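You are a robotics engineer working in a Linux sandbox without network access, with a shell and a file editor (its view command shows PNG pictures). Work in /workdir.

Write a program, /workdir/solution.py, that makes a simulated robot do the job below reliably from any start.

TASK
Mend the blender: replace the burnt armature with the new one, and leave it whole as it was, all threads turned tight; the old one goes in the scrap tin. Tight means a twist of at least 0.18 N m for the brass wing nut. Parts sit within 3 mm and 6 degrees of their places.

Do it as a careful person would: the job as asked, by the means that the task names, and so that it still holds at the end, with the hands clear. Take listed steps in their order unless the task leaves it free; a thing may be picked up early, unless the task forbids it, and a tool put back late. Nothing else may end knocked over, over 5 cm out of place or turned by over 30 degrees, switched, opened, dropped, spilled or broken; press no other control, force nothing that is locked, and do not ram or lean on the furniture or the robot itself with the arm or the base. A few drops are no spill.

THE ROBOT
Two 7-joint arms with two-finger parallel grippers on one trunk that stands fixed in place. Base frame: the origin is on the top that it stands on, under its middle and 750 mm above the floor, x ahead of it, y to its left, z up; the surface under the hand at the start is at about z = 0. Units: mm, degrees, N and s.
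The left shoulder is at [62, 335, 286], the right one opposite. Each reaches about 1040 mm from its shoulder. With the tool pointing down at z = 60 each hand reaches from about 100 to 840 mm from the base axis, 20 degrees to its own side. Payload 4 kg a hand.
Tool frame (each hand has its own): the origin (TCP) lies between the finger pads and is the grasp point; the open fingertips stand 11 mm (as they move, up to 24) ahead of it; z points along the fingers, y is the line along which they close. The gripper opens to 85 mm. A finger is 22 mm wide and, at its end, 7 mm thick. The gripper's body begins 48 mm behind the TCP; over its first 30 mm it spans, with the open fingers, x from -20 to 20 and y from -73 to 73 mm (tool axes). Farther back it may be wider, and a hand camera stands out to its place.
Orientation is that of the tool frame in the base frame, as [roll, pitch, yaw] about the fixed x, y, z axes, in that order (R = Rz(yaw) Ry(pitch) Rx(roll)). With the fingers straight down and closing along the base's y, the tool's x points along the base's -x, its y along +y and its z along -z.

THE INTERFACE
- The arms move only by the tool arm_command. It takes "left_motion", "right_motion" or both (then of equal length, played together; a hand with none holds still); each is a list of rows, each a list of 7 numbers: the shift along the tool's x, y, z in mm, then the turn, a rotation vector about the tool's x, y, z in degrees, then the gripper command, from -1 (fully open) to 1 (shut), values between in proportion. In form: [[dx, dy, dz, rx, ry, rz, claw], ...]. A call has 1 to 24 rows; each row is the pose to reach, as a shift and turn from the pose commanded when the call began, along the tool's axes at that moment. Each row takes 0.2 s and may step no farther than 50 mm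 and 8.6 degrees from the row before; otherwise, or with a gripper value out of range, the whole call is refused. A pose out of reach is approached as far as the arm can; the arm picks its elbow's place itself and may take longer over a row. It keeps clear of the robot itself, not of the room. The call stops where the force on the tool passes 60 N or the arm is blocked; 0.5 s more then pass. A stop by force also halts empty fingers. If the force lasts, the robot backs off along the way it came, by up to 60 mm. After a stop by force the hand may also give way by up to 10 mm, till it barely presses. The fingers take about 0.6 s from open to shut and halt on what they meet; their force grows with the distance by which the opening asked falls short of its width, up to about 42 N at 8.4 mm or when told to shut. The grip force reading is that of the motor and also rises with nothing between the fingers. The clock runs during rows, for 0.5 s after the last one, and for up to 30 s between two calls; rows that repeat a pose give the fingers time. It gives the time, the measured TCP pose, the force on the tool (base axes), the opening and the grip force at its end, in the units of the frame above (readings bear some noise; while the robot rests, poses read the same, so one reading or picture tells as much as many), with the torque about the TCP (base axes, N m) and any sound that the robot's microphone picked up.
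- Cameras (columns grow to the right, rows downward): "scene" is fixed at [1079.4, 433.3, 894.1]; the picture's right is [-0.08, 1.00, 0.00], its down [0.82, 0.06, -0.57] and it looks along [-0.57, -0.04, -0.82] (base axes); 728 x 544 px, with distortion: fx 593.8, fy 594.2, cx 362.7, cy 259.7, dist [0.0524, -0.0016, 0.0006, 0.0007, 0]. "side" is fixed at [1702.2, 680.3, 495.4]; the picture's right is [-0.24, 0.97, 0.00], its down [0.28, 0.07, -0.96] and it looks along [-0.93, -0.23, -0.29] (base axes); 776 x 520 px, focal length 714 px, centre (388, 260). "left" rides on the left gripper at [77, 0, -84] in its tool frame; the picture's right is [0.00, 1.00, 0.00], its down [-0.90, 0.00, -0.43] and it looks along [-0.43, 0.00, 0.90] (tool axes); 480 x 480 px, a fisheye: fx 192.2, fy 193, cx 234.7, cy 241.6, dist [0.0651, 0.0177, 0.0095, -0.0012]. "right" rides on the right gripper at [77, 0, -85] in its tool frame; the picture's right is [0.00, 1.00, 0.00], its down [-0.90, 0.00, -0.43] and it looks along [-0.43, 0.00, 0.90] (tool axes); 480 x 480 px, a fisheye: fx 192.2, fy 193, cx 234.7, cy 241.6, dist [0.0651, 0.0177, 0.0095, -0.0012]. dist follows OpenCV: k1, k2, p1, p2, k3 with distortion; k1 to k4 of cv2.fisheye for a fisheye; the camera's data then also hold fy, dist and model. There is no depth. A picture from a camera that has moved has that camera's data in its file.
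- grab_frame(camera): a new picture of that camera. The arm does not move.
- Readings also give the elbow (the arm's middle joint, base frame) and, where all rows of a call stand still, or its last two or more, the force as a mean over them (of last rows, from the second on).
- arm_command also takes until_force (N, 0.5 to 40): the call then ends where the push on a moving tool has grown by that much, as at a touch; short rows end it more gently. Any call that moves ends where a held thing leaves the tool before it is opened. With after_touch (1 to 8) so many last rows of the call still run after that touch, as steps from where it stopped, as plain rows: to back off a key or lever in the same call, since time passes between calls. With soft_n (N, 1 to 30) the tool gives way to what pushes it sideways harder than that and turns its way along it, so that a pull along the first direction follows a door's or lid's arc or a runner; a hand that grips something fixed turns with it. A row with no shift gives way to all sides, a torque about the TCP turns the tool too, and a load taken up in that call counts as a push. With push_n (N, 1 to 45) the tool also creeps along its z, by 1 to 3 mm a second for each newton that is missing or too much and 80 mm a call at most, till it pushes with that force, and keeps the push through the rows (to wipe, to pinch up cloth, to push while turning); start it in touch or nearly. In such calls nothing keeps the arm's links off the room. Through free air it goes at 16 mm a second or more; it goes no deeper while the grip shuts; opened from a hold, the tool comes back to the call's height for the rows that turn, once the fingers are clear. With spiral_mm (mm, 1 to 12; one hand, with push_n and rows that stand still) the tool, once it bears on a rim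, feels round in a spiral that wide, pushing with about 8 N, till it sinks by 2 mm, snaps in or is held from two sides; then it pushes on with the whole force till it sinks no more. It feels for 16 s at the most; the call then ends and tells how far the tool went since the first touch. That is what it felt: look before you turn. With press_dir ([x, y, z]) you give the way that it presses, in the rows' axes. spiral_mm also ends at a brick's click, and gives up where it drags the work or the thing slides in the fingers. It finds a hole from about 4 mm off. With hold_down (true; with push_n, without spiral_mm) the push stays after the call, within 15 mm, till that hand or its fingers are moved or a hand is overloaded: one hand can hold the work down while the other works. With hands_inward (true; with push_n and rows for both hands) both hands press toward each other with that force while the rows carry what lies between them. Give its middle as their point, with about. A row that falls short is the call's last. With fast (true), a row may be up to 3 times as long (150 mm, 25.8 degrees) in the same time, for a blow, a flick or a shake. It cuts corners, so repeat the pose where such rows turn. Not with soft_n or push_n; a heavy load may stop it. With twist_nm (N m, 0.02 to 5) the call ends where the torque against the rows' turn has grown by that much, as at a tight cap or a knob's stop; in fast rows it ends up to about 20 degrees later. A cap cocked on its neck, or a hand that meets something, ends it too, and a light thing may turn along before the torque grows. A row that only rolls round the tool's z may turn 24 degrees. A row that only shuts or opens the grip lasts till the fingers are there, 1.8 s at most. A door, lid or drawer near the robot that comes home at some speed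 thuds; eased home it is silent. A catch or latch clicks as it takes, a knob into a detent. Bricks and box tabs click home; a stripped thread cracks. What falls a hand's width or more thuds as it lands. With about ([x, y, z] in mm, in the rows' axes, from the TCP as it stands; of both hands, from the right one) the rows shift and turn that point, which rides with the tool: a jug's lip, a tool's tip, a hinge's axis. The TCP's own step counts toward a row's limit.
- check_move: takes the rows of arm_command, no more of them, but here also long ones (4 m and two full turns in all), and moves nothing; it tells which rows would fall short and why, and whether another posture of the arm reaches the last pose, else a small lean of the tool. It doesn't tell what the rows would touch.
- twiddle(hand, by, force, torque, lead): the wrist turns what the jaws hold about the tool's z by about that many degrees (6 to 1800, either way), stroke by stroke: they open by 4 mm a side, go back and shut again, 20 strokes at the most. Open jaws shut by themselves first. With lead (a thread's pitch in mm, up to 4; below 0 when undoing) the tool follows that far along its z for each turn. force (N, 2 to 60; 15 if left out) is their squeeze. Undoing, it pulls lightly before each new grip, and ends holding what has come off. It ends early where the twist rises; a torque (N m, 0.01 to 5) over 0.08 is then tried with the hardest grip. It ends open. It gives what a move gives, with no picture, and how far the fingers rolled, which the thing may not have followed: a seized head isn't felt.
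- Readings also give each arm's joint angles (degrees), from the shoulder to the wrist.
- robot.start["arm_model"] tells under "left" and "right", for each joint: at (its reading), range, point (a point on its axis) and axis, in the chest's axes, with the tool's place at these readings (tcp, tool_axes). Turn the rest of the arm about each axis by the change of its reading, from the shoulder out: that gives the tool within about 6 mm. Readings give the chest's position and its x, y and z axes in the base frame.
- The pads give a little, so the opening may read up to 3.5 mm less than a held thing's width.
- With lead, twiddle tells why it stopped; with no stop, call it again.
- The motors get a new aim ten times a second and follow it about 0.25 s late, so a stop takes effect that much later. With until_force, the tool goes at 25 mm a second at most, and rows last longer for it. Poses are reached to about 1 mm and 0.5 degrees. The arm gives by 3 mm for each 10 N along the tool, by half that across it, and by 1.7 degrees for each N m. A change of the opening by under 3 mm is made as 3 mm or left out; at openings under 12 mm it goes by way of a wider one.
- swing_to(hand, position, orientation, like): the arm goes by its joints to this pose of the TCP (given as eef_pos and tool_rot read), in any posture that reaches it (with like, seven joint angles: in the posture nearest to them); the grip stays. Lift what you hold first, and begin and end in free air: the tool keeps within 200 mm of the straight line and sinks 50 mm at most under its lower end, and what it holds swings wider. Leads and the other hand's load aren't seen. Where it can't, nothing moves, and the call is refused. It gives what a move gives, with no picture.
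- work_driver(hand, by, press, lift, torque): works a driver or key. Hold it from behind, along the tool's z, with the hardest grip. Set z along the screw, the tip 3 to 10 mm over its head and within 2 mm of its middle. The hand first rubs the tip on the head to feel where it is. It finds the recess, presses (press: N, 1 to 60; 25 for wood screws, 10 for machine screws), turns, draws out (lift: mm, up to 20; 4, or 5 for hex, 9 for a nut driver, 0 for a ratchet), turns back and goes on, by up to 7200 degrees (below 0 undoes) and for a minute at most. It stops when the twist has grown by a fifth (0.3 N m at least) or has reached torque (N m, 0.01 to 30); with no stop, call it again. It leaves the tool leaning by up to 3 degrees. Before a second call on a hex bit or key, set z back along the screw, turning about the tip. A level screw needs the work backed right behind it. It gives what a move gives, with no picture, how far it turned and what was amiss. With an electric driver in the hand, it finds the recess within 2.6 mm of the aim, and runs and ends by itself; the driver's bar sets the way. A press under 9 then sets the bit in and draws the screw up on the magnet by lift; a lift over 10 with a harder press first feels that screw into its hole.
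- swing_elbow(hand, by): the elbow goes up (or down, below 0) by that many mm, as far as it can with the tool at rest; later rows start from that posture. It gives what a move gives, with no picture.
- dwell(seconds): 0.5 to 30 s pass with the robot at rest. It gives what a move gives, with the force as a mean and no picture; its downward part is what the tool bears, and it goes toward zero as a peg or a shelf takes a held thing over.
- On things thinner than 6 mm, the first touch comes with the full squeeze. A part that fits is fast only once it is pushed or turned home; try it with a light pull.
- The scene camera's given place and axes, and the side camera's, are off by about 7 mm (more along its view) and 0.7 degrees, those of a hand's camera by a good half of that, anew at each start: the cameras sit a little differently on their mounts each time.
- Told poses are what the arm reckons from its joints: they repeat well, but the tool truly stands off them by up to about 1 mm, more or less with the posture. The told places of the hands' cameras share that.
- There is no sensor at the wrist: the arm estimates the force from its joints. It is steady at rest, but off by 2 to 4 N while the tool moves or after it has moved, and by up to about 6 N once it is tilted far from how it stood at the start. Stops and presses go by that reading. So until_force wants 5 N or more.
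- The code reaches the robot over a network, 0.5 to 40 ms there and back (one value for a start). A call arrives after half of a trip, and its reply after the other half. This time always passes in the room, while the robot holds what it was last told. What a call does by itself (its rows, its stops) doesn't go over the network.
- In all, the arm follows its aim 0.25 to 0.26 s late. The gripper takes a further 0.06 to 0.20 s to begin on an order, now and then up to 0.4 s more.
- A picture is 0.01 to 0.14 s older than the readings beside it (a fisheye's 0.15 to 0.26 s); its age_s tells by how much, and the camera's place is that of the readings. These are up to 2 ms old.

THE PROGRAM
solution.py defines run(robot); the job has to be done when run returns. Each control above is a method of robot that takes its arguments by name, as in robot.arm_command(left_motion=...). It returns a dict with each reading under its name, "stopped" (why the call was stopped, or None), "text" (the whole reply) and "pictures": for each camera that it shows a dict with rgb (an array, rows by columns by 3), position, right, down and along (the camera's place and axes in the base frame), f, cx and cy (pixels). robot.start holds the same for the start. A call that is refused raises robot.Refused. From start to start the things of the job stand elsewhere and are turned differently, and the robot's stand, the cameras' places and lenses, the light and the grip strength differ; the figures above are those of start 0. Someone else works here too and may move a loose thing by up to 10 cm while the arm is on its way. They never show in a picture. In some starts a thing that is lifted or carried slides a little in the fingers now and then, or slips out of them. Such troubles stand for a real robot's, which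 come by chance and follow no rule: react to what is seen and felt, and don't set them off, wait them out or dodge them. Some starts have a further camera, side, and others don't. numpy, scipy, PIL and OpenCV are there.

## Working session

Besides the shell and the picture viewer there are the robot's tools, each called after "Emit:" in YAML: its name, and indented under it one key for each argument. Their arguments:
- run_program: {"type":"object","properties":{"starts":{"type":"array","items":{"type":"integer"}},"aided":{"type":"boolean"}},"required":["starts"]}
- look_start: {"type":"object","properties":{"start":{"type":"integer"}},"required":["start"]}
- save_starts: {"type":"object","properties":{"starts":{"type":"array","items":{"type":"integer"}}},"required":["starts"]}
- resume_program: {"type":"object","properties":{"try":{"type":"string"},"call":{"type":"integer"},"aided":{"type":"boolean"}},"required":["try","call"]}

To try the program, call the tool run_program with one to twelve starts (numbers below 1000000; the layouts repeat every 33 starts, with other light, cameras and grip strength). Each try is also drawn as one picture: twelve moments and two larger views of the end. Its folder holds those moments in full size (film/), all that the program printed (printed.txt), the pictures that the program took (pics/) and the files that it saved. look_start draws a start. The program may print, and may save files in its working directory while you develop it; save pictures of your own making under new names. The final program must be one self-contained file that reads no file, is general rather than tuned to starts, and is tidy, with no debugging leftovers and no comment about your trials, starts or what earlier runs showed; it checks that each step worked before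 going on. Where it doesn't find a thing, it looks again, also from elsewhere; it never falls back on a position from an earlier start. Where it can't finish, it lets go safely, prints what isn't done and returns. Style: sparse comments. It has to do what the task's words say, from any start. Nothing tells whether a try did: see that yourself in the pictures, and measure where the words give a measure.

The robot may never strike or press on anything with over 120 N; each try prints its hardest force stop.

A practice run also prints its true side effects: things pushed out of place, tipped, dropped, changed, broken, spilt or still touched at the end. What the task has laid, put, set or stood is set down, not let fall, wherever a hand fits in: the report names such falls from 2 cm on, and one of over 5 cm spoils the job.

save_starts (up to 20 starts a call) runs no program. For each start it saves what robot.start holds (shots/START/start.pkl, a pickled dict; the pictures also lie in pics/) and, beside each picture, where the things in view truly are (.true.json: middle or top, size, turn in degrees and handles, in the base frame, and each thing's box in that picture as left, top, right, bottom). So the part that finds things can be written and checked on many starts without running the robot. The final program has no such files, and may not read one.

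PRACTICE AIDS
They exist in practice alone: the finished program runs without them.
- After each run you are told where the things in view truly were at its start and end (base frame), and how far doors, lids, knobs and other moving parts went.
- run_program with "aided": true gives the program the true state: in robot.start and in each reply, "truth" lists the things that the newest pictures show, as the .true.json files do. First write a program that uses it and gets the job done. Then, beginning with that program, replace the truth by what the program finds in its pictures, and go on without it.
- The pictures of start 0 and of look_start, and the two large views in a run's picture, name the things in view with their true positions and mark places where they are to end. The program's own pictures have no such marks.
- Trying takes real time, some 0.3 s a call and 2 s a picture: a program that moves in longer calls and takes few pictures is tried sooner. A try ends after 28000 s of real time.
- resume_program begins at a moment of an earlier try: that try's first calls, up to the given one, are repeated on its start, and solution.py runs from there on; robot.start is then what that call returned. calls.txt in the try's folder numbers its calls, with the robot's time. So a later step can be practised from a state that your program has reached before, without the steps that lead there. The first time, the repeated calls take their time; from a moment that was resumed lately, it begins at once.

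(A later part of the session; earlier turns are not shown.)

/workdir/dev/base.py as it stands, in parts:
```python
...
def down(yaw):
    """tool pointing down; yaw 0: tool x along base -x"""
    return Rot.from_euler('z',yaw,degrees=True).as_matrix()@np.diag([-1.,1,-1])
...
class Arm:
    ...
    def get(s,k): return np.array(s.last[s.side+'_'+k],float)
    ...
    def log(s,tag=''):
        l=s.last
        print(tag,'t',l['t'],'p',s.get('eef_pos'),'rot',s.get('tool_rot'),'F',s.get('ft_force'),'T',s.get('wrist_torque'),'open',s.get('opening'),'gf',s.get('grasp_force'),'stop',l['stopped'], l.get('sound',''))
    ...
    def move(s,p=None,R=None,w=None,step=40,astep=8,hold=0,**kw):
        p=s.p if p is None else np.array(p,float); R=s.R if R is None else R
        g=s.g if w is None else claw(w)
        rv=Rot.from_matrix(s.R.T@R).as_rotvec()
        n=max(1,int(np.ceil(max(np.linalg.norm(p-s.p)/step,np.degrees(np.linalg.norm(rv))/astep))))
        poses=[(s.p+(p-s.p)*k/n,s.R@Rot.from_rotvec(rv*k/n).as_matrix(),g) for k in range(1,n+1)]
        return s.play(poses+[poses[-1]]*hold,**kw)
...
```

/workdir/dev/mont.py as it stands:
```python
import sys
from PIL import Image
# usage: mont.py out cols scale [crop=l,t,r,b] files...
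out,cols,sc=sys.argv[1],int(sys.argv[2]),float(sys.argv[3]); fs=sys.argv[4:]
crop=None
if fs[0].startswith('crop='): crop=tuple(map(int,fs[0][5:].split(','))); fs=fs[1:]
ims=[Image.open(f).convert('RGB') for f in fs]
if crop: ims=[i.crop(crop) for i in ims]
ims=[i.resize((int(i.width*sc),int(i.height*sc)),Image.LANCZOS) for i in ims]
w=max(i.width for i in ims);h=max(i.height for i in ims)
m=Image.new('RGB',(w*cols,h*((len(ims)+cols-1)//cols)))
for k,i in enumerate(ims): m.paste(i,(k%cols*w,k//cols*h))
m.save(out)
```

Emit:
run_program:
  starts: [0]
  aided: true

```text
start 0: the program ran to its end; ended at 21 s after 18 calls; force stops 0; side effects: mixer coupler is still touched; picture: runs/005_start0/film.png
truly, at the start (base frame, mm): new armature middle [430.0, 277.0, 78.0], turned 80.0 degrees; cream cooling fan middle [595.0, 494.0, 106.0], turned 45.0 degrees; top bracket middle [595.0, 494.0, 108.0], turned 45.0 degrees; red water slinger middle [595.0, 494.0, 138.0], turned 45.0 degrees; black jar coupler middle [595.0, 494.0, 155.0], turned 45.0 degrees; brass wing nut middle [571.0, 470.0, 132.0], turned 45.0 degrees; brass wing nut middle [619.0, 518.0, 132.0], turned 45.0 degrees; burnt armature middle [595.0, 494.0, 90.0], turned 45.0 degrees; mixer tray top [771.0, 657.0, 4.0], turned 45.0 degrees; blender leaflet middle [331.0, 659.0, 133.0], turned 37.0 degrees; blender motor frame middle [595.0, 494.0, 69.0], turned 45.0 degrees; wooden armature block middle [430.0, 277.0, 12.0], turned 80.0 degrees
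truly, at the end (base frame, mm): new armature middle [430.0, 277.0, 78.0], turned 80.0 degrees; cream cooling fan middle [595.0, 494.0, 106.0], turned 45.0 degrees; top bracket middle [595.0, 494.0, 108.0], turned 45.0 degrees; red water slinger middle [595.0, 494.0, 138.0], turned 45.0 degrees; black jar coupler middle [595.0, 494.0, 186.0], turned 45.0 degrees; brass wing nut middle [571.0, 470.0, 132.0], turned 45.0 degrees; brass wing nut middle [619.0, 518.0, 132.0], turned 45.0 degrees; burnt armature middle [595.0, 494.0, 90.0], turned 45.0 degrees; mixer tray top [771.0, 657.0, 4.0], turned 45.0 degrees; blender motor frame middle [595.0, 494.0, 69.0], turned 45.0 degrees; scrap tin middle [771.0, 657.0, 40.0], turned 45.0 degrees; blender leaflet middle [331.0, 659.0, 133.0], turned 37.0 degrees; wooden armature block middle [430.0, 277.0, 12.0], turned 80.0 degrees; brown bottle fuse middle [860.0, 774.0, 25.0], turned 45.0 degrees; green bottle fuse middle [902.0, 731.0, 25.0], turned 45.0 degrees; grey bottle fuse middle [945.0, 689.0, 25.0], turned 45.0 degrees
-179.9    0.    45. ] F [ 0.7 -0.7  0.4] T [-0.14  0.26  0.07] open 32.8 gf 41.9 stop None 
held t 8.9 p [595.1 494.6 169.5] rot [180.   0.  45.] F [ 0.8 -0.6  0.6] T [-0.15  0.25  0.06] open 32.8 gf 41.9 stop None 
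     {'name': 'black jar coupler', 'centre': [595.0, 494.0, 155.0], 'size': [33.0, 33.0, 24.0], 'yaw': 45.0, 'tilt': 0, 'foot_top_z': [143.0, 167.0]}
pull t 10.3 p [595.  494.6 169.5] rot [180.   0.  45.] F [ 0.8 -0.5 -2.4] T [-0.15  0.22  0.05] open 32.8 gf 42.1 stop None 
   extra: []
pull t 11.6 p [594.8 494.7 171.5] rot [-179.9    0.1   45. ] F [ 0.5  0.6 -5. ] T [-0.26  0.17  0.  ] open 32.8 gf 42.0 stop None 
   extra: []
pull t 12.9 p [594.7 494.7 171.7] rot [-179.9    0.1   45. ] F [ 0.6  0.7 -7.6] T [-0.3   0.17  0.  ] open 32.8 gf 42.0 stop None 
   extra: []
pull t 14.3 p [594.7 494.6 174.6] rot [180.    0.1  45. ] F [ 1.1 -0.6 -6.5] T [-0.07  0.24 -0.07] open 32.8 gf 41.4 stop None 
   extra: []
pull t 15.6 p [594.6 494.6 176. ] rot [180.    0.1  45. ] F [ 1.1 -0.4 -7.1] T [-0.2   0.21 -0.05] open 32.8 gf 41.8 stop None 
   extra: []
pull t 16.9 p [594.8 494.7 180. ] rot [180.   0.  45.] F [-0.2 -0.1 -4.4] T [-0.22 -0.04 -0.04] open 32.8 gf 41.8 stop None 
   extra: []
pull t 18.2 p [595.7 494.7 181.8] rot [180.   0.  45.] F [ 0.3  0.5 -3.5] T [-0.24 -0.03 -0.04] open 32.8 gf 42.3 stop None 
   extra: []
pull t 19.6 p [595.4 494.5 185.2] rot [180.   0.  45.] F [1.2 0.9 1.2] T [-0.27  0.13 -0.12] open 32.8 gf 42.2 stop None 
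   extra: []
     {'name': 'red water slinger', 'centre': [595.0, 494.0, 138.0], 'size': [28.0, 28.0, 10.0], 'yaw': 45.0, 'tilt': 0, 'foot_top_z': [133.0, 143.0]}
     {'name': 'black jar coupler', 'centre': [595.0, 494.0, 171.0], 'size': [33.0, 33.0, 24.0], 'yaw': 45.0, 'tilt': 0, 'foot_top_z': [159.0, 183.0]}
     {'name': 'burnt armature', 'centre': [595.0, 494.0, 90.0], 'size': [41.0, 41.0, 136.0], 'yaw': 45.0, 'tilt': 0, 'foot_top_z': [22.0, 158.0]}
up t 21.1 p [595.  494.4 200.3] rot [180.   0.  45.] F [ 2.2  0.  -0.1] T [-0.01  0.43 -0.31] open 32.8 gf 41.6 stop None 
     {'name': 'red water slinger', 'centre': [595.0, 494.0, 138.0], 'size': [28.0, 28.0, 10.0], 'yaw': 45.0, 'tilt': 0, 'foot_top_z': [133.0, 143.0]}
     {'name': 'black jar coupler', 'centre': [595.0, 494.0, 186.0], 'size': [33.0, 33.0, 24.0], 'yaw': 45.0, 'tilt': 0, 'foot_top_z': [174.0, 198.0]}
     {'name': 'burnt armature', 'centre': [595.0, 494.0, 90.0], 'size': [41.0, 41.0, 136.0], 'yaw': 45.0, 'tilt': 0, 'foot_top_z': [22.0, 158.0]}
```

```bash
cd /workdir; cat >> dev/base.py <<'EOF'
import builtins
def print(*a):
    with open('log.txt','a') as f: builtins.print(*a,file=f)
def P(u,v,z): return M+U*u+V*v+Z*z
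def park(a,u,v,z,w):
    a.move(P(u,v,a.p[2]),step=25)
    a.move(P(u,v,z+6),step=25)
    a.move(P(u,v,z-4),step=1,until_force=5); a.log('touch'); a.extra()
    a.grip(w); a.log('open')
    a.move(P(u,v,z+30),step=10,hold=1); a.tr('coupler','slinger','nut','bracket','fan')
    a.move(P(u,v,215))
EOF
cat > dev/e2.py <<'EOF'
def run(robot):
    a=Arm(robot); a.R=down(-135)
    park(a,-90,115,26,50)
    a.move(P(0,0,215),w=44); a.move(P(0,0,185),hold=1); a.shot()
    a.move(P(0,0,157.5),step=10,hold=2); a.log('down')
    a.grip(0); a.log('grip'); a.tr('slinger')
    for k in range(4):
        a.move(a.p+Z*3,step=1,hold=2); a.log('pull')
    a.move(M+Z*200,step=5,hold=2); a.log('up'); a.tr('burnt','slinger')
    park(a,-30,115,24.5,44)
    a.move(P(34,0,215),w=24); a.move(P(34,0,175),hold=1); a.shot()
    a.move(P(34,0,149.5),step=8,hold=2); a.log('down'); a.shot()
    a.grip(0); a.log('grip'); a.tr('nut')
    for k in range(6):
        a.turn(3,step=1); a.log('turn'); a.extra()
    a.tr('nut')
    for k in range(4):
        a.turn(40.5,step=10); a.log('turn'); a.tr('nut')
EOF
cat dev/base.py dev/e2.py > solution.py
```

```text
(no output)
```

Emit:
resume_program:
  try: "005_start0"
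  call: 18
  aided: true

```text
start 0: the program ran to its end; ended at 73 s after 48 calls; force stops 0; side effects: mixer nut is still touched; picture: runs/006_start0/film.png
truly, at the start (base frame, mm): new armature middle [430.0, 277.0, 78.0], turned 80.0 degrees; cream cooling fan middle [595.0, 494.0, 106.0], turned 45.0 degrees; top bracket middle [595.0, 494.0, 108.0], turned 45.0 degrees; red water slinger middle [595.0, 494.0, 138.0], turned 45.0 degrees; black jar coupler middle [595.0, 494.0, 155.0], turned 45.0 degrees; brass wing nut middle [571.0, 470.0, 132.0], turned 45.0 degrees; brass wing nut middle [619.0, 518.0, 132.0], turned 45.0 degrees; burnt armature middle [595.0, 494.0, 90.0], turned 45.0 degrees; mixer tray top [771.0, 657.0, 4.0], turned 45.0 degrees; blender leaflet middle [331.0, 659.0, 133.0], turned 37.0 degrees; blender motor frame middle [595.0, 494.0, 69.0], turned 45.0 degrees; wooden armature block middle [430.0, 277.0, 12.0], turned 80.0 degrees
truly, at the end (base frame, mm): new armature middle [430.0, 277.0, 78.0], turned 80.0 degrees; cream cooling fan middle [595.0, 494.0, 106.0], turned 45.0 degrees; top bracket middle [595.0, 494.0, 108.0], turned 45.0 degrees; red water slinger middle [493.0, 554.0, 5.0], turned 45.0 degrees; black jar coupler middle [450.0, 512.0, 12.0], turned 45.0 degrees; brass wing nut middle [571.0, 470.0, 132.0], turned 45.0 degrees; brass wing nut middle [619.0, 518.0, 132.0], turned -136.0 degrees; burnt armature middle [595.0, 494.0, 90.0], turned 45.0 degrees; mixer tray top [771.0, 657.0, 4.0], turned 45.0 degrees; blender motor frame middle [595.0, 494.0, 69.0], turned 45.0 degrees; scrap tin middle [771.0, 657.0, 40.0], turned 45.0 degrees; blender leaflet middle [331.0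, 659.0, 133.0], turned 37.0 degrees; wooden armature block middle [430.0, 277.0, 12.0], turned 80.0 degrees; brown bottle fuse middle [860.0, 774.0, 25.0], turned 45.0 degrees; green bottle fuse middle [902.0, 731.0, 25.0], turned 45.0 degrees; grey bottle fuse middle [945.0, 689.0, 25.0], turned 45.0 degrees
```

```bash
cd /workdir; D=$(ls -d runs/* | tail -1); ls $D; cat $D/log.txt | sed "s/'size.*'yaw'/yaw/"; tail -3 $D/calls.txt
```

```text
calls.txt
film
film.png
log.txt
pics
printed.txt
solution.py
touch t 27.2 p [450.7 511.6  26.1] rot [-180.     0.1   45. ] F [1.1 0.7 0.9] T [-0.25  0.12  0.05] open 32.8 gf 41.7 stop stopped in row 9 (left hand): the force on the tool changed by as much as was asked; the commanded pose now lies on the row's line, as far along as the tool got 
   extra: ["stopped in row 9 (left hand): the force on the tool changed by as much as was asked; the commanded pose now lies on the row's line, as far along as the tool got"]
open t 28.3 p [450.7 511.6  26.1] rot [-180.    0.   45.] F [1.2 0.6 0.6] T [-0.24  0.1   0.04] open 50.0 gf 0.1 stop None 
     {'name': 'cream cooling fan', 'centre': [595.0, 494.0, 106.0], yaw: 45.0, 'tilt': 0, 'foot_top_z': [96.0, 115.0]}
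     {'name': 'top bracket', 'centre': [595.0, 494.0, 108.0], yaw: 45.0, 'tilt': 0, 'foot_top_z': [84.0, 133.0]}
     {'name': 'red water slinger', 'centre': [595.0, 494.0, 138.0], yaw: 45.0, 'tilt': 0, 'foot_top_z': [133.0, 143.0]}
     {'name': 'black jar coupler', 'centre': [450.0, 512.0, 12.0], yaw: 45.0, 'tilt': 0, 'foot_top_z': [0.0, 24.0]}
     {'name': 'brass wing nut', 'centre': [571.0, 470.0, 132.0], yaw: 45.0, 'tilt': 0, 'foot_top_z': [124.0, 139.0]}
     {'name': 'brass wing nut', 'centre': [619.0, 518.0, 132.0], yaw: 45.0, 'tilt': 0, 'foot_top_z': [124.0, 139.0]}
down t 35.1 p [594.1 493.9 157.7] rot [-180.    0.   45.] F [-0.6 -0.6  1.7] T [-0.01  0.01  0.17] open 44.0 gf 0.0 stop None 
grip t 36.7 p [594.1 493.9 157.8] rot [-180.    0.   45.] F [-0.5 -0.7  1.9] T [-0.02  0.    0.17] open 28.1 gf 42.2 stop None 
     {'name': 'red water slinger', 'centre': [595.0, 494.0, 138.0], yaw: 45.0, 'tilt': 0, 'foot_top_z': [133.0, 143.0]}
pull t 38.3 p [594.3 493.5 161.2] rot [-180.    0.   45.] F [-0.5 -0.3  2.1] T [-0.04 -0.1  -0.12] open 28.1 gf 42.3 stop None 
pull t 39.8 p [594.2 493.5 163.9] rot [-180.    0.   45.] F [-0.3 -0.8  1.6] T [-0.05  0.01 -0.18] open 28.1 gf 41.4 stop None 
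pull t 41.3 p [594.1 493.6 166.8] rot [-180.    0.   45.] F [ 0.3 -1.4  1.1] T [ 0.15  0.15 -0.29] open 28.1 gf 41.8 stop None 
pull t 42.9 p [594.5 493.4 169.7] rot [-180.    0.   45.] F [ 0.3 -0.5  0.6] T [-0.07  0.16 -0.24] open 28.1 gf 41.5 stop None 
up t 45.2 p [594.3 493.5 200.4] rot [-180.    0.   45.] F [ 0.7  0.  -0.2] T [-0.25  0.11 -0.3 ] open 28.1 gf 41.7 stop None 
     {'name': 'red water slinger', 'centre': [595.0, 494.0, 181.0], yaw: 45.0, 'tilt': 0, 'foot_top_z': [175.0, 186.0]}
     {'name': 'burnt armature', 'centre': [595.0, 494.0, 90.0], yaw: 45.0, 'tilt': 0, 'foot_top_z': [22.0, 158.0]}
touch t 51.0 p [491.8 553.6  24.8] rot [-180.    0.   45.] F [ 0.  -1.   2.3] T [ 0.01 -0.09  0.09] open 28.1 gf 42.0 stop stopped in row 9 (left hand): the force on the tool changed by as much as was asked; the commanded pose now lies on the row's line, as far along as the tool got 
   extra: ["stopped in row 9 (left hand): the force on the tool changed by as much as was asked; the commanded pose now lies on the row's line, as far along as the tool got"]
open t 52.1 p [491.9 553.6  24.7] rot [-180.     0.    45.1] F [ 0.  -1.   2.1] T [ 0.02 -0.09  0.08] open 43.6 gf 0.0 stop None 
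     {'name': 'cream cooling fan', 'centre': [595.0, 494.0, 106.0], yaw: 45.0, 'tilt': 0, 'foot_top_z': [96.0, 115.0]}
     {'name': 'top bracket', 'centre': [595.0, 494.0, 108.0], yaw: 45.0, 'tilt': 0, 'foot_top_z': [84.0, 133.0]}
     {'name': 'red water slinger', 'centre': [493.0, 554.0, 5.0], yaw: 45.0, 'tilt': 0, 'foot_top_z': [0.0, 11.0]}
     {'name': 'black jar coupler', 'centre': [450.0, 512.0, 12.0], yaw: 45.0, 'tilt': 0, 'foot_top_z': [0.0, 24.0]}
     {'name': 'brass wing nut', 'centre': [571.0, 470.0, 132.0], yaw: 45.0, 'tilt': 0, 'foot_top_z': [124.0, 139.0]}
     {'name': 'brass wing nut', 'centre': [619.0, 518.0, 132.0], yaw: 45.0, 'tilt': 0, 'foot_top_z': [124.0, 139.0]}
down t 59.2 p [619.1 518.4 149.1] rot [-180.    -0.1   45.1] F [ 0.  -0.1  1.1] T [-0.09 -0.04  0.07] open 23.6 gf 0.1 stop None 
grip t 60.1 p [618.9 518.6 149.3] rot [-179.9   -0.1   45.1] F [-1.   0.5  1.8] T [-0.07 -0.12  0.13] open 13.6 gf 42.1 stop None 
     {'name': 'brass wing nut', 'centre': [571.0, 470.0, 132.0], yaw: 45.0, 'tilt': 0, 'foot_top_z': [124.0, 139.0]}
     {'name': 'brass wing nut', 'centre': [619.0, 518.0, 132.0], yaw: 45.0, 'tilt': 0, 'foot_top_z': [124.0, 139.0]}
turn t 61.3 p [618.9 518.6 149.3] rot [-180.    -0.1   47.8] F [-0.4  0.3  0.5] T [-0.08  0.03 -0.03] open 13.6 gf 41.8 stop None 
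   extra: []
turn t 62.4 p [618.9 518.6 149.3] rot [-179.9   -0.1   50.9] F [ 0.2 -0.1  2. ] T [-0.07  0.12 -0.03] open 13.6 gf 41.3 stop None 
   extra: []
turn t 63.5 p [618.9 518.7 149.3] rot [180.   -0.1  54.1] F [ 0.3 -0.6  2. ] T [-0.1   0.16 -0.02] open 13.6 gf 42.0 stop None 
   extra: []
turn t 64.7 p [618.9 518.7 149.3] rot [-180.     0.    56.8] F [-0.3 -0.4  1.5] T [-0.06  0.06  0.03] open 13.6 gf 42.0 stop None 
   extra: []
turn t 65.8 p [618.8 518.7 149.3] rot [-180.    -0.1   60. ] F [0.  0.9 1.6] T [-0.25  0.    0.04] open 13.6 gf 41.8 stop None 
   extra: []
turn t 66.9 p [618.8 518.7 149.3] rot [180.   -0.1  62.7] F [-0.1  0.8  1.5] T [-0.18  0.   -0.08] open 13.6 gf 40.9 stop None 
   extra: []
     {'name': 'brass wing nut', 'centre': [571.0, 470.0, 132.0], yaw: 45.0, 'tilt': 0, 'foot_top_z': [124.0, 139.0]}
     {'name': 'brass wing nut', 'centre': [619.0, 518.0, 132.0], yaw: 62.0, 'tilt': 0, 'foot_top_z': [124.0, 139.0]}
turn t 68.5 p [618.7 518.7 149.4] rot [-179.9    0.   103.8] F [-1.4 -0.4 -0.1] T [ 0.01  0.11 -0.17] open 13.6 gf 42.0 stop None 
     {'name': 'brass wing nut', 'centre': [571.0, 470.0, 132.0], yaw: 45.0, 'tilt': 0, 'foot_top_z': [124.0, 139.0]}
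     {'name': 'brass wing nut', 'centre': [619.0, 518.0, 132.0], yaw: 103.0, 'tilt': 0, 'foot_top_z': [124.0, 140.0]}
turn t 70.1 p [618.5 518.6 149.6] rot [180.    0.  144.1] F [-3.7 -0.5  1.7] T [-0.09 -0.11 -0.01] open 13.6 gf 41.7 stop None 
     {'name': 'brass wing nut', 'centre': [571.0, 470.0, 132.0], yaw: 45.0, 'tilt': 0, 'foot_top_z': [124.0, 139.0]}
     {'name': 'brass wing nut', 'centre': [619.0, 518.0, 132.0], yaw: 143.0, 'tilt': 0, 'foot_top_z': [124.0, 140.0]}
turn t 71.6 p [618.5 518.4 149.7] rot [-179.9   -0.2 -175.2] F [-2.2 -1.3  0.4] T [ 0.11  0.16 -0.04] open 13.6 gf 42.2 stop None 
     {'name': 'brass wing nut', 'centre': [571.0, 470.0, 132.0], yaw: 45.0, 'tilt': 0, 'foot_top_z': [124.0, 139.0]}
     {'name': 'brass wing nut', 'centre': [619.0, 518.0, 132.0], yaw: -176.0, 'tilt': 0, 'foot_top_z': [124.0, 140.0]}
turn t 73.2 p [618.5 518.3 149.8] rot [-179.9   -0.2 -134.6] F [-2.9 -1.5 -0.2] T [-0.11  0.13 -0.14] open 13.6 gf 42.1 stop None 
     {'name': 'brass wing nut', 'centre': [571.0, 470.0, 132.0], yaw: 45.0, 'tilt': 0, 'foot_top_z': [124.0, 139.0]}
     {'name': 'brass wing nut', 'centre': [619.0, 518.0, 132.0], yaw: -136.0, 'tilt': 0, 'foot_top_z': [124.0, 140.0]}
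64 71.7 s grab_frame
65 73.2 s arm_command
66 73.3 s grab_frame
```

```bash
cd /workdir; cat >> dev/base.py <<'EOF'
def _tr(s,*names):
    s.shot()
    print('    ',[(t['name'].split()[-1],t['centre'],t['yaw'],t['tilt'],t['foot_top_z']) for t in s.lastshot.get('truth',[]) if any(n in t['name'] for n in names)])
Arm.tr=_tr
def _log(s,tag=''):
    l=s.last
    print(tag,l['t'],'p',s.get('eef_pos'),'yaw',s.get('tool_rot')[2],'F',s.get('ft_force'),'Tz',s.get('wrist_torque')[2],'w',s.get('opening'),[x[:150] for x in l['text'].split('\n') if not x.startswith(('t:','left_','right_','chest','left joints','right joints'))] or '')
Arm.log=_log
def unscrew(a,u,first):
    z=149.5
    for k in range(20):
        if not(first and k==0):
            a.move(P(u,0,z),step=6,hold=1); a.grip(0)
            a.turn(180,dz=.6,step=15)
        z+=.6
        a.log('turned')
        a.move(P(u,0,z+4),step=2,hold=2); a.log('pull'); a.tr('nut')
        if a.get('eef_pos')[2]>z+3: break
        z=a.get('eef_pos')[2]-.3
        a.move(P(u,0,z)); a.grip(22); a.move(P(u,0,z+18),step=9); a.turn(-180,step=22.5)
    a.move(P(u,0,z+15),step=3,hold=1); a.tr('nut')
    a.move(P(u,0,215),step=15)
EOF
cat > dev/e2.py <<'EOF'
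def run(robot):
    a=Arm(robot); a.R=down(45); a.p=P(34,0,149.5)
    unscrew(a,34,True)
    a.turn(-180)
    park(a,30,115,25.5,24)
EOF
cat dev/base.py dev/e2.py > solution.py
```

```text
(no output)
```

Emit:
resume_program:
  try: "006_start0"
  call: 65
  aided: true

```text
start 0: the program ran to its end; ended at 249 s after 121 calls; force stops 0; side effects: none; picture: runs/007_start0/film.png
truly, at the start (base frame, mm): new armature middle [430.0, 277.0, 78.0], turned 80.0 degrees; cream cooling fan middle [595.0, 494.0, 106.0], turned 45.0 degrees; top bracket middle [595.0, 494.0, 108.0], turned 45.0 degrees; red water slinger middle [595.0, 494.0, 138.0], turned 45.0 degrees; black jar coupler middle [595.0, 494.0, 155.0], turned 45.0 degrees; brass wing nut middle [571.0, 470.0, 132.0], turned 45.0 degrees; brass wing nut middle [619.0, 518.0, 132.0], turned 45.0 degrees; burnt armature middle [595.0, 494.0, 90.0], turned 45.0 degrees; mixer tray top [771.0, 657.0, 4.0], turned 45.0 degrees; blender leaflet middle [331.0, 659.0, 133.0], turned 37.0 degrees; blender motor frame middle [595.0, 494.0, 69.0], turned 45.0 degrees; wooden armature block middle [430.0, 277.0, 12.0], turned 80.0 degrees
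truly, at the end (base frame, mm): new armature middle [430.0, 277.0, 78.0], turned 80.0 degrees; cream cooling fan middle [595.0, 494.0, 106.0], turned 45.0 degrees; top bracket middle [595.0, 494.0, 108.0], turned 45.0 degrees; red water slinger middle [493.0, 554.0, 5.0], turned 45.0 degrees; black jar coupler middle [450.0, 512.0, 12.0], turned 45.0 degrees; brass wing nut middle [571.0, 470.0, 132.0], turned 45.0 degrees; brass wing nut middle [535.0, 597.0, 8.0], turned 25.0 degrees; burnt armature middle [595.0, 494.0, 90.0], turned 45.0 degrees; mixer tray top [771.0, 657.0, 4.0], turned 45.0 degrees; blender motor frame middle [595.0, 494.0, 69.0], turned 45.0 degrees; blender leaflet middle [331.0, 659.0, 133.0], turned 37.0 degrees; scrap tin middle [771.0, 657.0, 40.0], turned 45.0 degrees; wooden armature block middle [430.0, 277.0, 12.0], turned 80.0 degrees; brown bottle fuse middle [860.0, 774.0, 25.0], turned 45.0 degrees; green bottle fuse middle [902.0, 731.0, 25.0], turned 45.0 degrees
```

```bash
cd /workdir; D=$(ls -d runs/* | tail -1); cat $D/log.txt | sed "s/('nut', \[571.0, 470.0, 132.0\], 45.0, 0, \[124.0, 139.0\]), //"; tail -3 $D/calls.txt
```

```text
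turned 73.2 p [618.9 518.1 149.9] yaw -134.6 F [-2.9 -1.5 -0.2] Tz -0.14 w 13.6 
pull 74.8 p [619.  518.1 149.9] yaw -134.7 F [-2.1 -1.  -8.9] Tz -0.1 w 13.6 
     [('nut', [619.0, 518.0, 132.0], -136.0, 0, [124.0, 140.0])]
turned 86.4 p [618.5 518.1 150.2] yaw -134.4 F [-6.   1.8 -0.1] Tz -0.05 w 13.6 
pull 87.7 p [618.6 518.1 150.3] yaw -134.4 F [-3.9  2.7 -6.5] Tz -0.02 w 13.6 
     [('nut', [619.0, 518.0, 133.0], 43.0, 0, [125.0, 140.0])]
turned 99.4 p [618.7 518.2 150.8] yaw -134.6 F [-3.6  2.2  0.5] Tz -0.01 w 13.6 
pull 100.7 p [618.7 518.2 150.8] yaw -134.6 F [-1.6  2.9 -5.7] Tz 0.0 w 13.6 
     [('nut', [619.0, 518.0, 133.0], -138.0, 0, [125.0, 141.0])]
turned 111.7 p [618.7 518.2 151.1] yaw -134.7 F [-4.1  2.1 -0.2] Tz 0.0 w 13.6 
pull 113.0 p [618.7 518.2 151.1] yaw -134.5 F [-2.   2.4 -6.1] Tz 0.03 w 13.6 
     [('nut', [619.0, 518.0, 134.0], 41.0, 0, [126.0, 141.0])]
turned 125.8 p [618.7 518.  151.4] yaw -134.6 F [-5.4  0.9  0.5] Tz -0.01 w 13.6 
pull 127.1 p [618.8 518.  151.4] yaw -134.5 F [-3.6  1.5 -5.7] Tz 0.03 w 13.6 
     [('nut', [619.0, 518.0, 134.0], -142.0, 0, [126.0, 142.0])]
turned 138.5 p [619.1 518.6 151.9] yaw -134.7 F [-1.1  2.3  0.3] Tz -0.11 w 12.8 
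pull 139.8 p [619.1 518.6 152. ] yaw -134.6 F [ 1.   2.9 -6.2] Tz -0.04 w 12.8 
     [('nut', [619.0, 518.0, 135.0], 25.0, 0, [127.0, 142.0])]
turned 151.9 p [618.6 517.8 152.6] yaw -134.5 F [-3.6  1.5 -0.2] Tz 0.06 w 12.8 
pull 153.2 p [618.7 517.8 152.6] yaw -134.5 F [-1.6  2.6 -6.4] Tz 0.07 w 12.8 
     [('nut', [619.0, 518.0, 135.0], -156.0, 0, [127.0, 143.0])]
turned 164.9 p [618.8 518.  153.3] yaw -134.8 F [-4.6  1.6  0.8] Tz -0.06 w 12.8 
pull 166.2 p [618.8 518.  153.3] yaw -134.7 F [-2.5  2.6 -5.3] Tz -0.04 w 12.8 
     [('nut', [619.0, 518.0, 136.0], 24.0, 0, [128.0, 143.0])]
turned 178.1 p [619.  518.2 153.7] yaw -134.4 F [-3.9  2.1 -0.1] Tz -0.13 w 12.8 
pull 179.4 p [619.  518.2 153.7] yaw -134.4 F [-1.8  3.1 -6.3] Tz -0.13 w 12.8 
     [('nut', [619.0, 518.0, 136.0], -156.0, 0, [128.0, 144.0])]
turned 192.2 p [618.4 517.8 153.9] yaw -134.7 F [-8.1 -2.8  1.6] Tz -0.01 w 12.8 
pull 193.5 p [618.5 517.8 153.9] yaw -134.7 F [-5.9 -1.8 -4.8] Tz 0.0 w 12.8 
     [('nut', [619.0, 518.0, 137.0], 24.0, 0, [129.0, 144.0])]
turned 205.4 p [618.9 517.8 154.6] yaw -134.8 F [-5.   1.5  0.5] Tz 0.03 w 12.8 
pull 206.7 p [619.  517.8 154.6] yaw -134.7 F [-3.3  2.3 -5.3] Tz 0.04 w 12.8 
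     [('nut', [619.0, 518.0, 137.0], -156.0, 0, [129.0, 145.0])]
turned 218.4 p [618.8 518.  155.4] yaw -134.6 F [-3.9  1.9  0.7] Tz 0.01 w 12.8 
pull 219.8 p [618.9 518.  155.4] yaw -134.6 F [-2.   2.6 -5.4] Tz 0.02 w 12.8 
     [('nut', [619.0, 518.0, 138.0], 24.0, 0, [130.0, 145.0])]
turned 231.5 p [619.4 518.  156.2] yaw -134.9 F [-1.   0.7  1.8] Tz 0.01 w 12.8 
pull 232.8 p [619.3 517.7 159.7] yaw -135.1 F [ 0.  -0.5  1.3] Tz -0.16 w 12.8 
     [('nut', [619.0, 518.0, 142.0], -156.0, 0, [134.0, 150.0])]
     [('nut', [620.0, 518.0, 154.0], -156.0, 0, [146.0, 162.0])]
touch 245.1 p [535.3 597.   24.6] yaw 45.2 F [ 0.2 -1.3  0.4] Tz 0.12 w 12.8 ["stopped in row 10 (left hand): the force on the tool changed by as much as was asked; the commanded pose now lies on the row's line, as far along as t"]
   extra: ["stopped in row 10 (left hand): the force on the tool changed by as much as was asked; the commanded pose now lies on the row's line, as far along as the tool got"]
open 246.0 p [535.3 597.   24.5] yaw 45.1 F [ 0.4 -0.9 -0.2] Tz 0.1 w 24.4 
     [('fan', [595.0, 494.0, 106.0], 45.0, 0, [96.0, 115.0]), ('bracket', [595.0, 494.0, 108.0], 45.0, 0, [84.0, 133.0]), ('slinger', [493.0, 554.0, 5.0], 45.0, 0, [0.0, 11.0]), ('coupler', [450.0, 512.0, 12.0], 45.0, 0, [0.0, 24.0]), ('nut', [535.0, 597.0, 8.0], 25.0, 0, [0.0, 16.0])]
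184 247.5 s arm_command
185 247.5 s grab_frame
186 248.9 s arm_command
```

```bash
cd /workdir; sed -i "s/a.log('pull'); a.tr('nut')/a.log('pull')/; s/; a.log('touch'); a.extra()/; a.log('touch')/; /a.log('turned')/d" dev/base.py
cat > dev/e2.py <<'EOF'
def run(robot):
    a=Arm(robot); a.R=down(-135)
    a.move(P(-34,0,215),w=22); a.move(P(-34,0,175),hold=1); a.shot()
    unscrew(a,-34,False)
    a.turn(-180)
    park(a,30,-100,25.5,24)
    a.move(P(0,0,215),w=40); a.move(P(0,0,185),hold=1); a.shot()
    a.move(P(0,0,140),step=10,hold=2); a.log('down')
    a.grip(0); a.log('grip'); a.tr('bracket')
    for k in range(6):
        a.move(a.p+Z*10,step=3,hold=2); a.log('pull')
    a.move(M+Z*215,step=5,hold=2); a.log('up'); a.tr('burnt','bracket','fan')
    park(a,-140,60,56,40)
    a.move(P(0,0,215),w=36); a.move(P(0,0,185),hold=1); a.shot()
    a.move(P(0,0,150),step=10,hold=2); a.shot()
    a.move(P(0,0,129.5),step=3,until_force=6); a.log('down')
    a.grip(0); a.log('grip'); a.tr('fan')
    for k in range(6):
        a.move(a.p+Z*8,step=3,hold=2); a.log('pull')
    a.move(M+Z*215,step=5,hold=2); a.log('up'); a.tr('burnt','fan')
    park(a,-60,-100,33.5,36)
    a.move(P(0,0,215),w=30); a.move(P(0,0,185),hold=1); a.shot()
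    a.move(P(0,0,145),step=10,hold=2); a.shot()
    a.grip(0); a.log('grip'); a.tr('burnt')
    for k in range(6):
        a.move(a.p+Z*8,step=3,hold=2); a.log('pull')
    a.move(M+Z*280,step=8,hold=2); a.log('up'); a.tr('burnt'); a.shot('side'); a.shot('scene')
EOF
cat dev/base.py dev/e2.py > solution.py
```

```text
(no output)
```

Emit:
resume_program:
  try: "007_start0"
  call: 186
  aided: true

```text
start 0: the program ran to its end; ended at 505 s after 175 calls; force stops 0; side effects: mixer burnt is still touched; picture: runs/008_start0/film.png
truly, at the start (base frame, mm): new armature middle [430.0, 277.0, 78.0], turned 80.0 degrees; cream cooling fan middle [595.0, 494.0, 106.0], turned 45.0 degrees; top bracket middle [595.0, 494.0, 108.0], turned 45.0 degrees; red water slinger middle [595.0, 494.0, 138.0], turned 45.0 degrees; black jar coupler middle [595.0, 494.0, 155.0], turned 45.0 degrees; brass wing nut middle [571.0, 470.0, 132.0], turned 45.0 degrees; brass wing nut middle [619.0, 518.0, 132.0], turned 45.0 degrees; burnt armature middle [595.0, 494.0, 90.0], turned 45.0 degrees; mixer tray top [771.0, 657.0, 4.0], turned 45.0 degrees; blender leaflet middle [331.0, 659.0, 133.0], turned 37.0 degrees; blender motor frame middle [595.0, 494.0, 69.0], turned 45.0 degrees; wooden armature block middle [430.0, 277.0, 12.0], turned 80.0 degrees
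truly, at the end (base frame, mm): new armature middle [430.0, 277.0, 78.0], turned 80.0 degrees; cream cooling fan middle [623.0, 381.0, 10.0], turned 45.0 degrees; top bracket middle [453.0, 438.0, 24.0], turned 45.0 degrees; red water slinger middle [493.0, 554.0, 5.0], turned 45.0 degrees; black jar coupler middle [450.0, 512.0, 12.0], turned 45.0 degrees; brass wing nut middle [687.0, 445.0, 8.0], turned 25.0 degrees; brass wing nut middle [535.0, 597.0, 8.0], turned 24.0 degrees; burnt armature middle [595.0, 494.0, 225.0], turned 45.0 degrees; mixer tray top [771.0, 657.0, 4.0], turned 45.0 degrees; blender motor frame middle [595.0, 494.0, 69.0], turned 45.0 degrees; scrap tin middle [771.0, 657.0, 40.0], turned 45.0 degrees; blender leaflet middle [331.0, 659.0, 133.0], turned 37.0 degrees; wooden armature block middle [430.0, 277.0, 12.0], turned 80.0 degrees
```

```bash
cd /workdir; D=$(ls -d runs/* | tail -1); cat $D/log.txt | cut -c1-220| tail -n +11; tail -3 $D/calls.txt; ls $D/pics/*.png | wc -l
```

```text
pull 390.5 p [571.1 470.1 156.5] yaw -134.7 F [ 0.4  2.6 -6.7] Tz -0.15 w 12.8 
pull 402.4 p [570.7 469.8 157.3] yaw -134.9 F [ 1.7  3.9 -7.1] Tz -0.11 w 12.8 
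pull 414.6 p [570.7 469.8 161.9] yaw -135.0 F [0.4 0.6 0. ] Tz -0.24 w 12.8 
     [('nut', [570.0, 470.0, 154.0], -156.0, 0, [146.0, 161.0]), ('nut', [535.0, 597.0, 8.0], 24.0, 0, [0.0, 16.0])]
touch 427.8 p [686.7 444.7  27.7] yaw 45.2 F [1.  0.2 0.7] Tz 0.1 w 12.8 ["stopped in row 10 (left hand): the force on the tool changed by as much as was asked; the commanded pose now lies on the row's line, as far along
open 428.7 p [686.6 444.6  27.6] yaw 45.2 F [1.3 0.3 0.1] Tz 0.11 w 23.6 
     [('fan', [595.0, 494.0, 106.0], 45.0, 0, [96.0, 115.0]), ('bracket', [595.0, 494.0, 108.0], 45.0, 0, [84.0, 133.0]), ('slinger', [493.0, 554.0, 5.0], 45.0, 0, [0.0, 11.0]), ('coupler', [450.0, 512.0, 12.0], 45.0, 0,
down 436.1 p [594.7 494.  138.7] yaw 45.1 F [ 1.1  0.4 -0.1] Tz -0.07 w 39.6 
grip 437.3 p [594.8 494.  138.8] yaw 45.1 F [1.  0.5 0.9] Tz -0.09 w 26.0 
     [('bracket', [595.0, 494.0, 108.0], 45.0, 0, [84.0, 133.0])]
pull 439.0 p [594.7 493.8 149.1] yaw 45.1 F [ 0.   0.8 -0.6] Tz -0.23 w 26.0 
pull 440.8 p [594.6 493.7 158.7] yaw 45.1 F [ 0.6  0.3 -1.1] Tz -0.25 w 26.0 
pull 442.5 p [595.2 494.3 169. ] yaw 45.1 F [ 1.8  0.6 -0.7] Tz -0.22 w 26.0 
pull 444.2 p [594.8 494.  179.3] yaw 45.1 F [ 0.1  0.2 -1.1] Tz -0.27 w 26.0 
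pull 445.9 p [594.9 494.4 188.8] yaw 45.1 F [ 0.5 -0.7 -0.2] Tz -0.25 w 26.0 
pull 447.7 p [594.6 494.3 199.2] yaw 45.1 F [ 1.  -1.   0.2] Tz -0.24 w 26.0 
up 449.2 p [594.8 493.6 213.5] yaw 45.1 F [ 0.1 -1.5 -0.5] Tz -0.21 w 26.0 
     [('fan', [595.0, 494.0, 106.0], 45.0, 0, [96.0, 115.0]), ('bracket', [595.0, 494.0, 183.0], 45.0, 0, [159.0, 207.0]), ('armature', [595.0, 494.0, 90.0], 45.0, 0, [22.0, 158.0])]
touch 454.6 p [453.2 438.4  60.3] yaw 45.1 F [-0.1 -0.3  2.8] Tz 0.21 w 26.0 ["stopped in row 4 (left hand): the force on the tool changed by as much as was asked; the commanded pose now lies on the row's line, as far al
open 455.5 p [453.2 438.4  60.3] yaw 45.1 F [0.5 0.  0.8] Tz 0.2 w 40.0 
     [('fan', [595.0, 494.0, 106.0], 45.0, 0, [96.0, 115.0]), ('bracket', [453.0, 438.0, 24.0], 45.0, 0, [0.0, 49.0]), ('slinger', [493.0, 554.0, 5.0], 45.0, 0, [0.0, 11.0]), ('coupler', [450.0, 512.0, 12.0], 45.0, 0, [0
down 464.3 p [595.3 493.9 128.7] yaw 45.1 F [0.7 0.9 0.6] Tz 0.13 w 36.0 
grip 465.4 p [595.2 494.1 129.8] yaw 45.1 F [-0.1  1.1  0.2] Tz 0.01 w 16.8 
     [('fan', [595.0, 494.0, 106.0], 45.0, 0, [96.0, 115.0])]
pull 467.0 p [594.8 493.9 137. ] yaw 45.1 F [ 1.3 -0.2  0.3] Tz -0.26 w 16.8 
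pull 468.5 p [594.8 494.1 145.2] yaw 45.1 F [-0.1  0.7  0. ] Tz -0.26 w 16.8 
pull 470.1 p [594.8 493.7 153.4] yaw 45.1 F [ 0.1 -0.8  0.5] Tz -0.24 w 16.8 
pull 471.6 p [595.  494.  161.5] yaw 45.1 F [0.6 0.7 1.4] Tz -0.05 w 16.8 
pull 473.1 p [595.3 494.  169. ] yaw 45.1 F [ 0.7 -0.8  0.1] Tz -0.15 w 16.8 
pull 474.6 p [594.7 494.1 177.2] yaw 45.1 F [0.9 0.7 1.7] Tz -0.06 w 16.8 
up 477.2 p [595.3 494.2 215.2] yaw 45.1 F [0.5 0.7 0.8] Tz -0.26 w 16.8 
     [('fan', [595.0, 494.0, 191.0], 45.0, 0, [181.0, 200.0]), ('armature', [595.0, 494.0, 90.0], 45.0, 0, [22.0, 158.0])]
touch 483.6 p [623.1 380.8  33.8] yaw 45.1 F [ 0.1 -0.7  0.9] Tz 0.0 w 16.8 ["stopped in row 10 (left hand): the force on the tool changed by as much as was asked; the commanded pose now lies on the row's line, as far al
open 484.5 p [623.1 380.8  33.7] yaw 45.1 F [ 0.2 -0.7  0.6] Tz 0.0 w 35.6 
     [('fan', [623.0, 381.0, 10.0], 45.0, 0, [0.0, 19.0]), ('bracket', [453.0, 438.0, 24.0], 45.0, 0, [0.0, 49.0]), ('slinger', [493.0, 554.0, 5.0], 45.0, 0, [0.0, 11.0]), ('coupler', [450.0, 512.0, 12.0], 45.0, 0, [0.0,
grip 492.4 p [594.9 494.2 145.2] yaw 45.1 F [ 0.   0.5 -0.5] Tz 0.04 w 8.0 
     [('armature', [595.0, 494.0, 90.0], 45.0, 0, [22.0, 158.0])]
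pull 493.9 p [595.4 493.9 152.5] yaw 45.1 F [ 0.5 -0.2 -3.1] Tz -0.08 w 8.0 
pull 495.4 p [594.8 493.7 160.8] yaw 45.1 F [-0.7  0.  -4.1] Tz -0.21 w 8.0 
pull 497.0 p [594.9 493.9 168.9] yaw 45.1 F [ 0.8  0.  -4. ] Tz -0.05 w 8.0 
pull 498.5 p [595.6 493.8 176.4] yaw 45.1 F [-0.3 -0.3 -4. ] Tz -0.13 w 8.0 
pull 500.0 p [595.7 494.2 184.7] yaw 45.1 F [ 0.2  0.5 -4. ] Tz -0.32 w 8.0 
pull 501.6 p [595.2 494.3 192.7] yaw 45.1 F [ 0.5 -0.7 -2.6] Tz -0.28 w 8.0 
up 504.7 p [595.2 493.8 280. ] yaw 45.1 F [ 0.6 -0.6 -2.7] Tz -0.31 w 8.0 
     [('armature', [595.0, 494.0, 225.0], 45.0, 0, [157.0, 293.0])]
359 504.7 s grab_frame
360 504.7 s grab_frame
361 504.8 s grab_frame
18
```

```bash
cd /workdir; P=runs/008_start0/pics; ls $P | grep png | tr '\n' ' '; python3 dev/mont.py pics/a.png 4 2 crop=125,130,345,370 $(ls $P/*left.png | sed -n '2,4p;6,12p;14,16p' | head -12); python3 dev/mont.py pics/b.png 2 3 crop=300,80,600,440 $(ls $P/*side.png | tail -1) 
```

```text
227_left.png 338_left.png 346_left.png 350_left.png 354_left.png 362_left.png 368_left.png 373_left.png 375_left.png 378_left.png 386_left.png 393_left.png 397_left.png 399_left.png 401_left.png 409_left.png 410_side.png 411_scene.png 
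```

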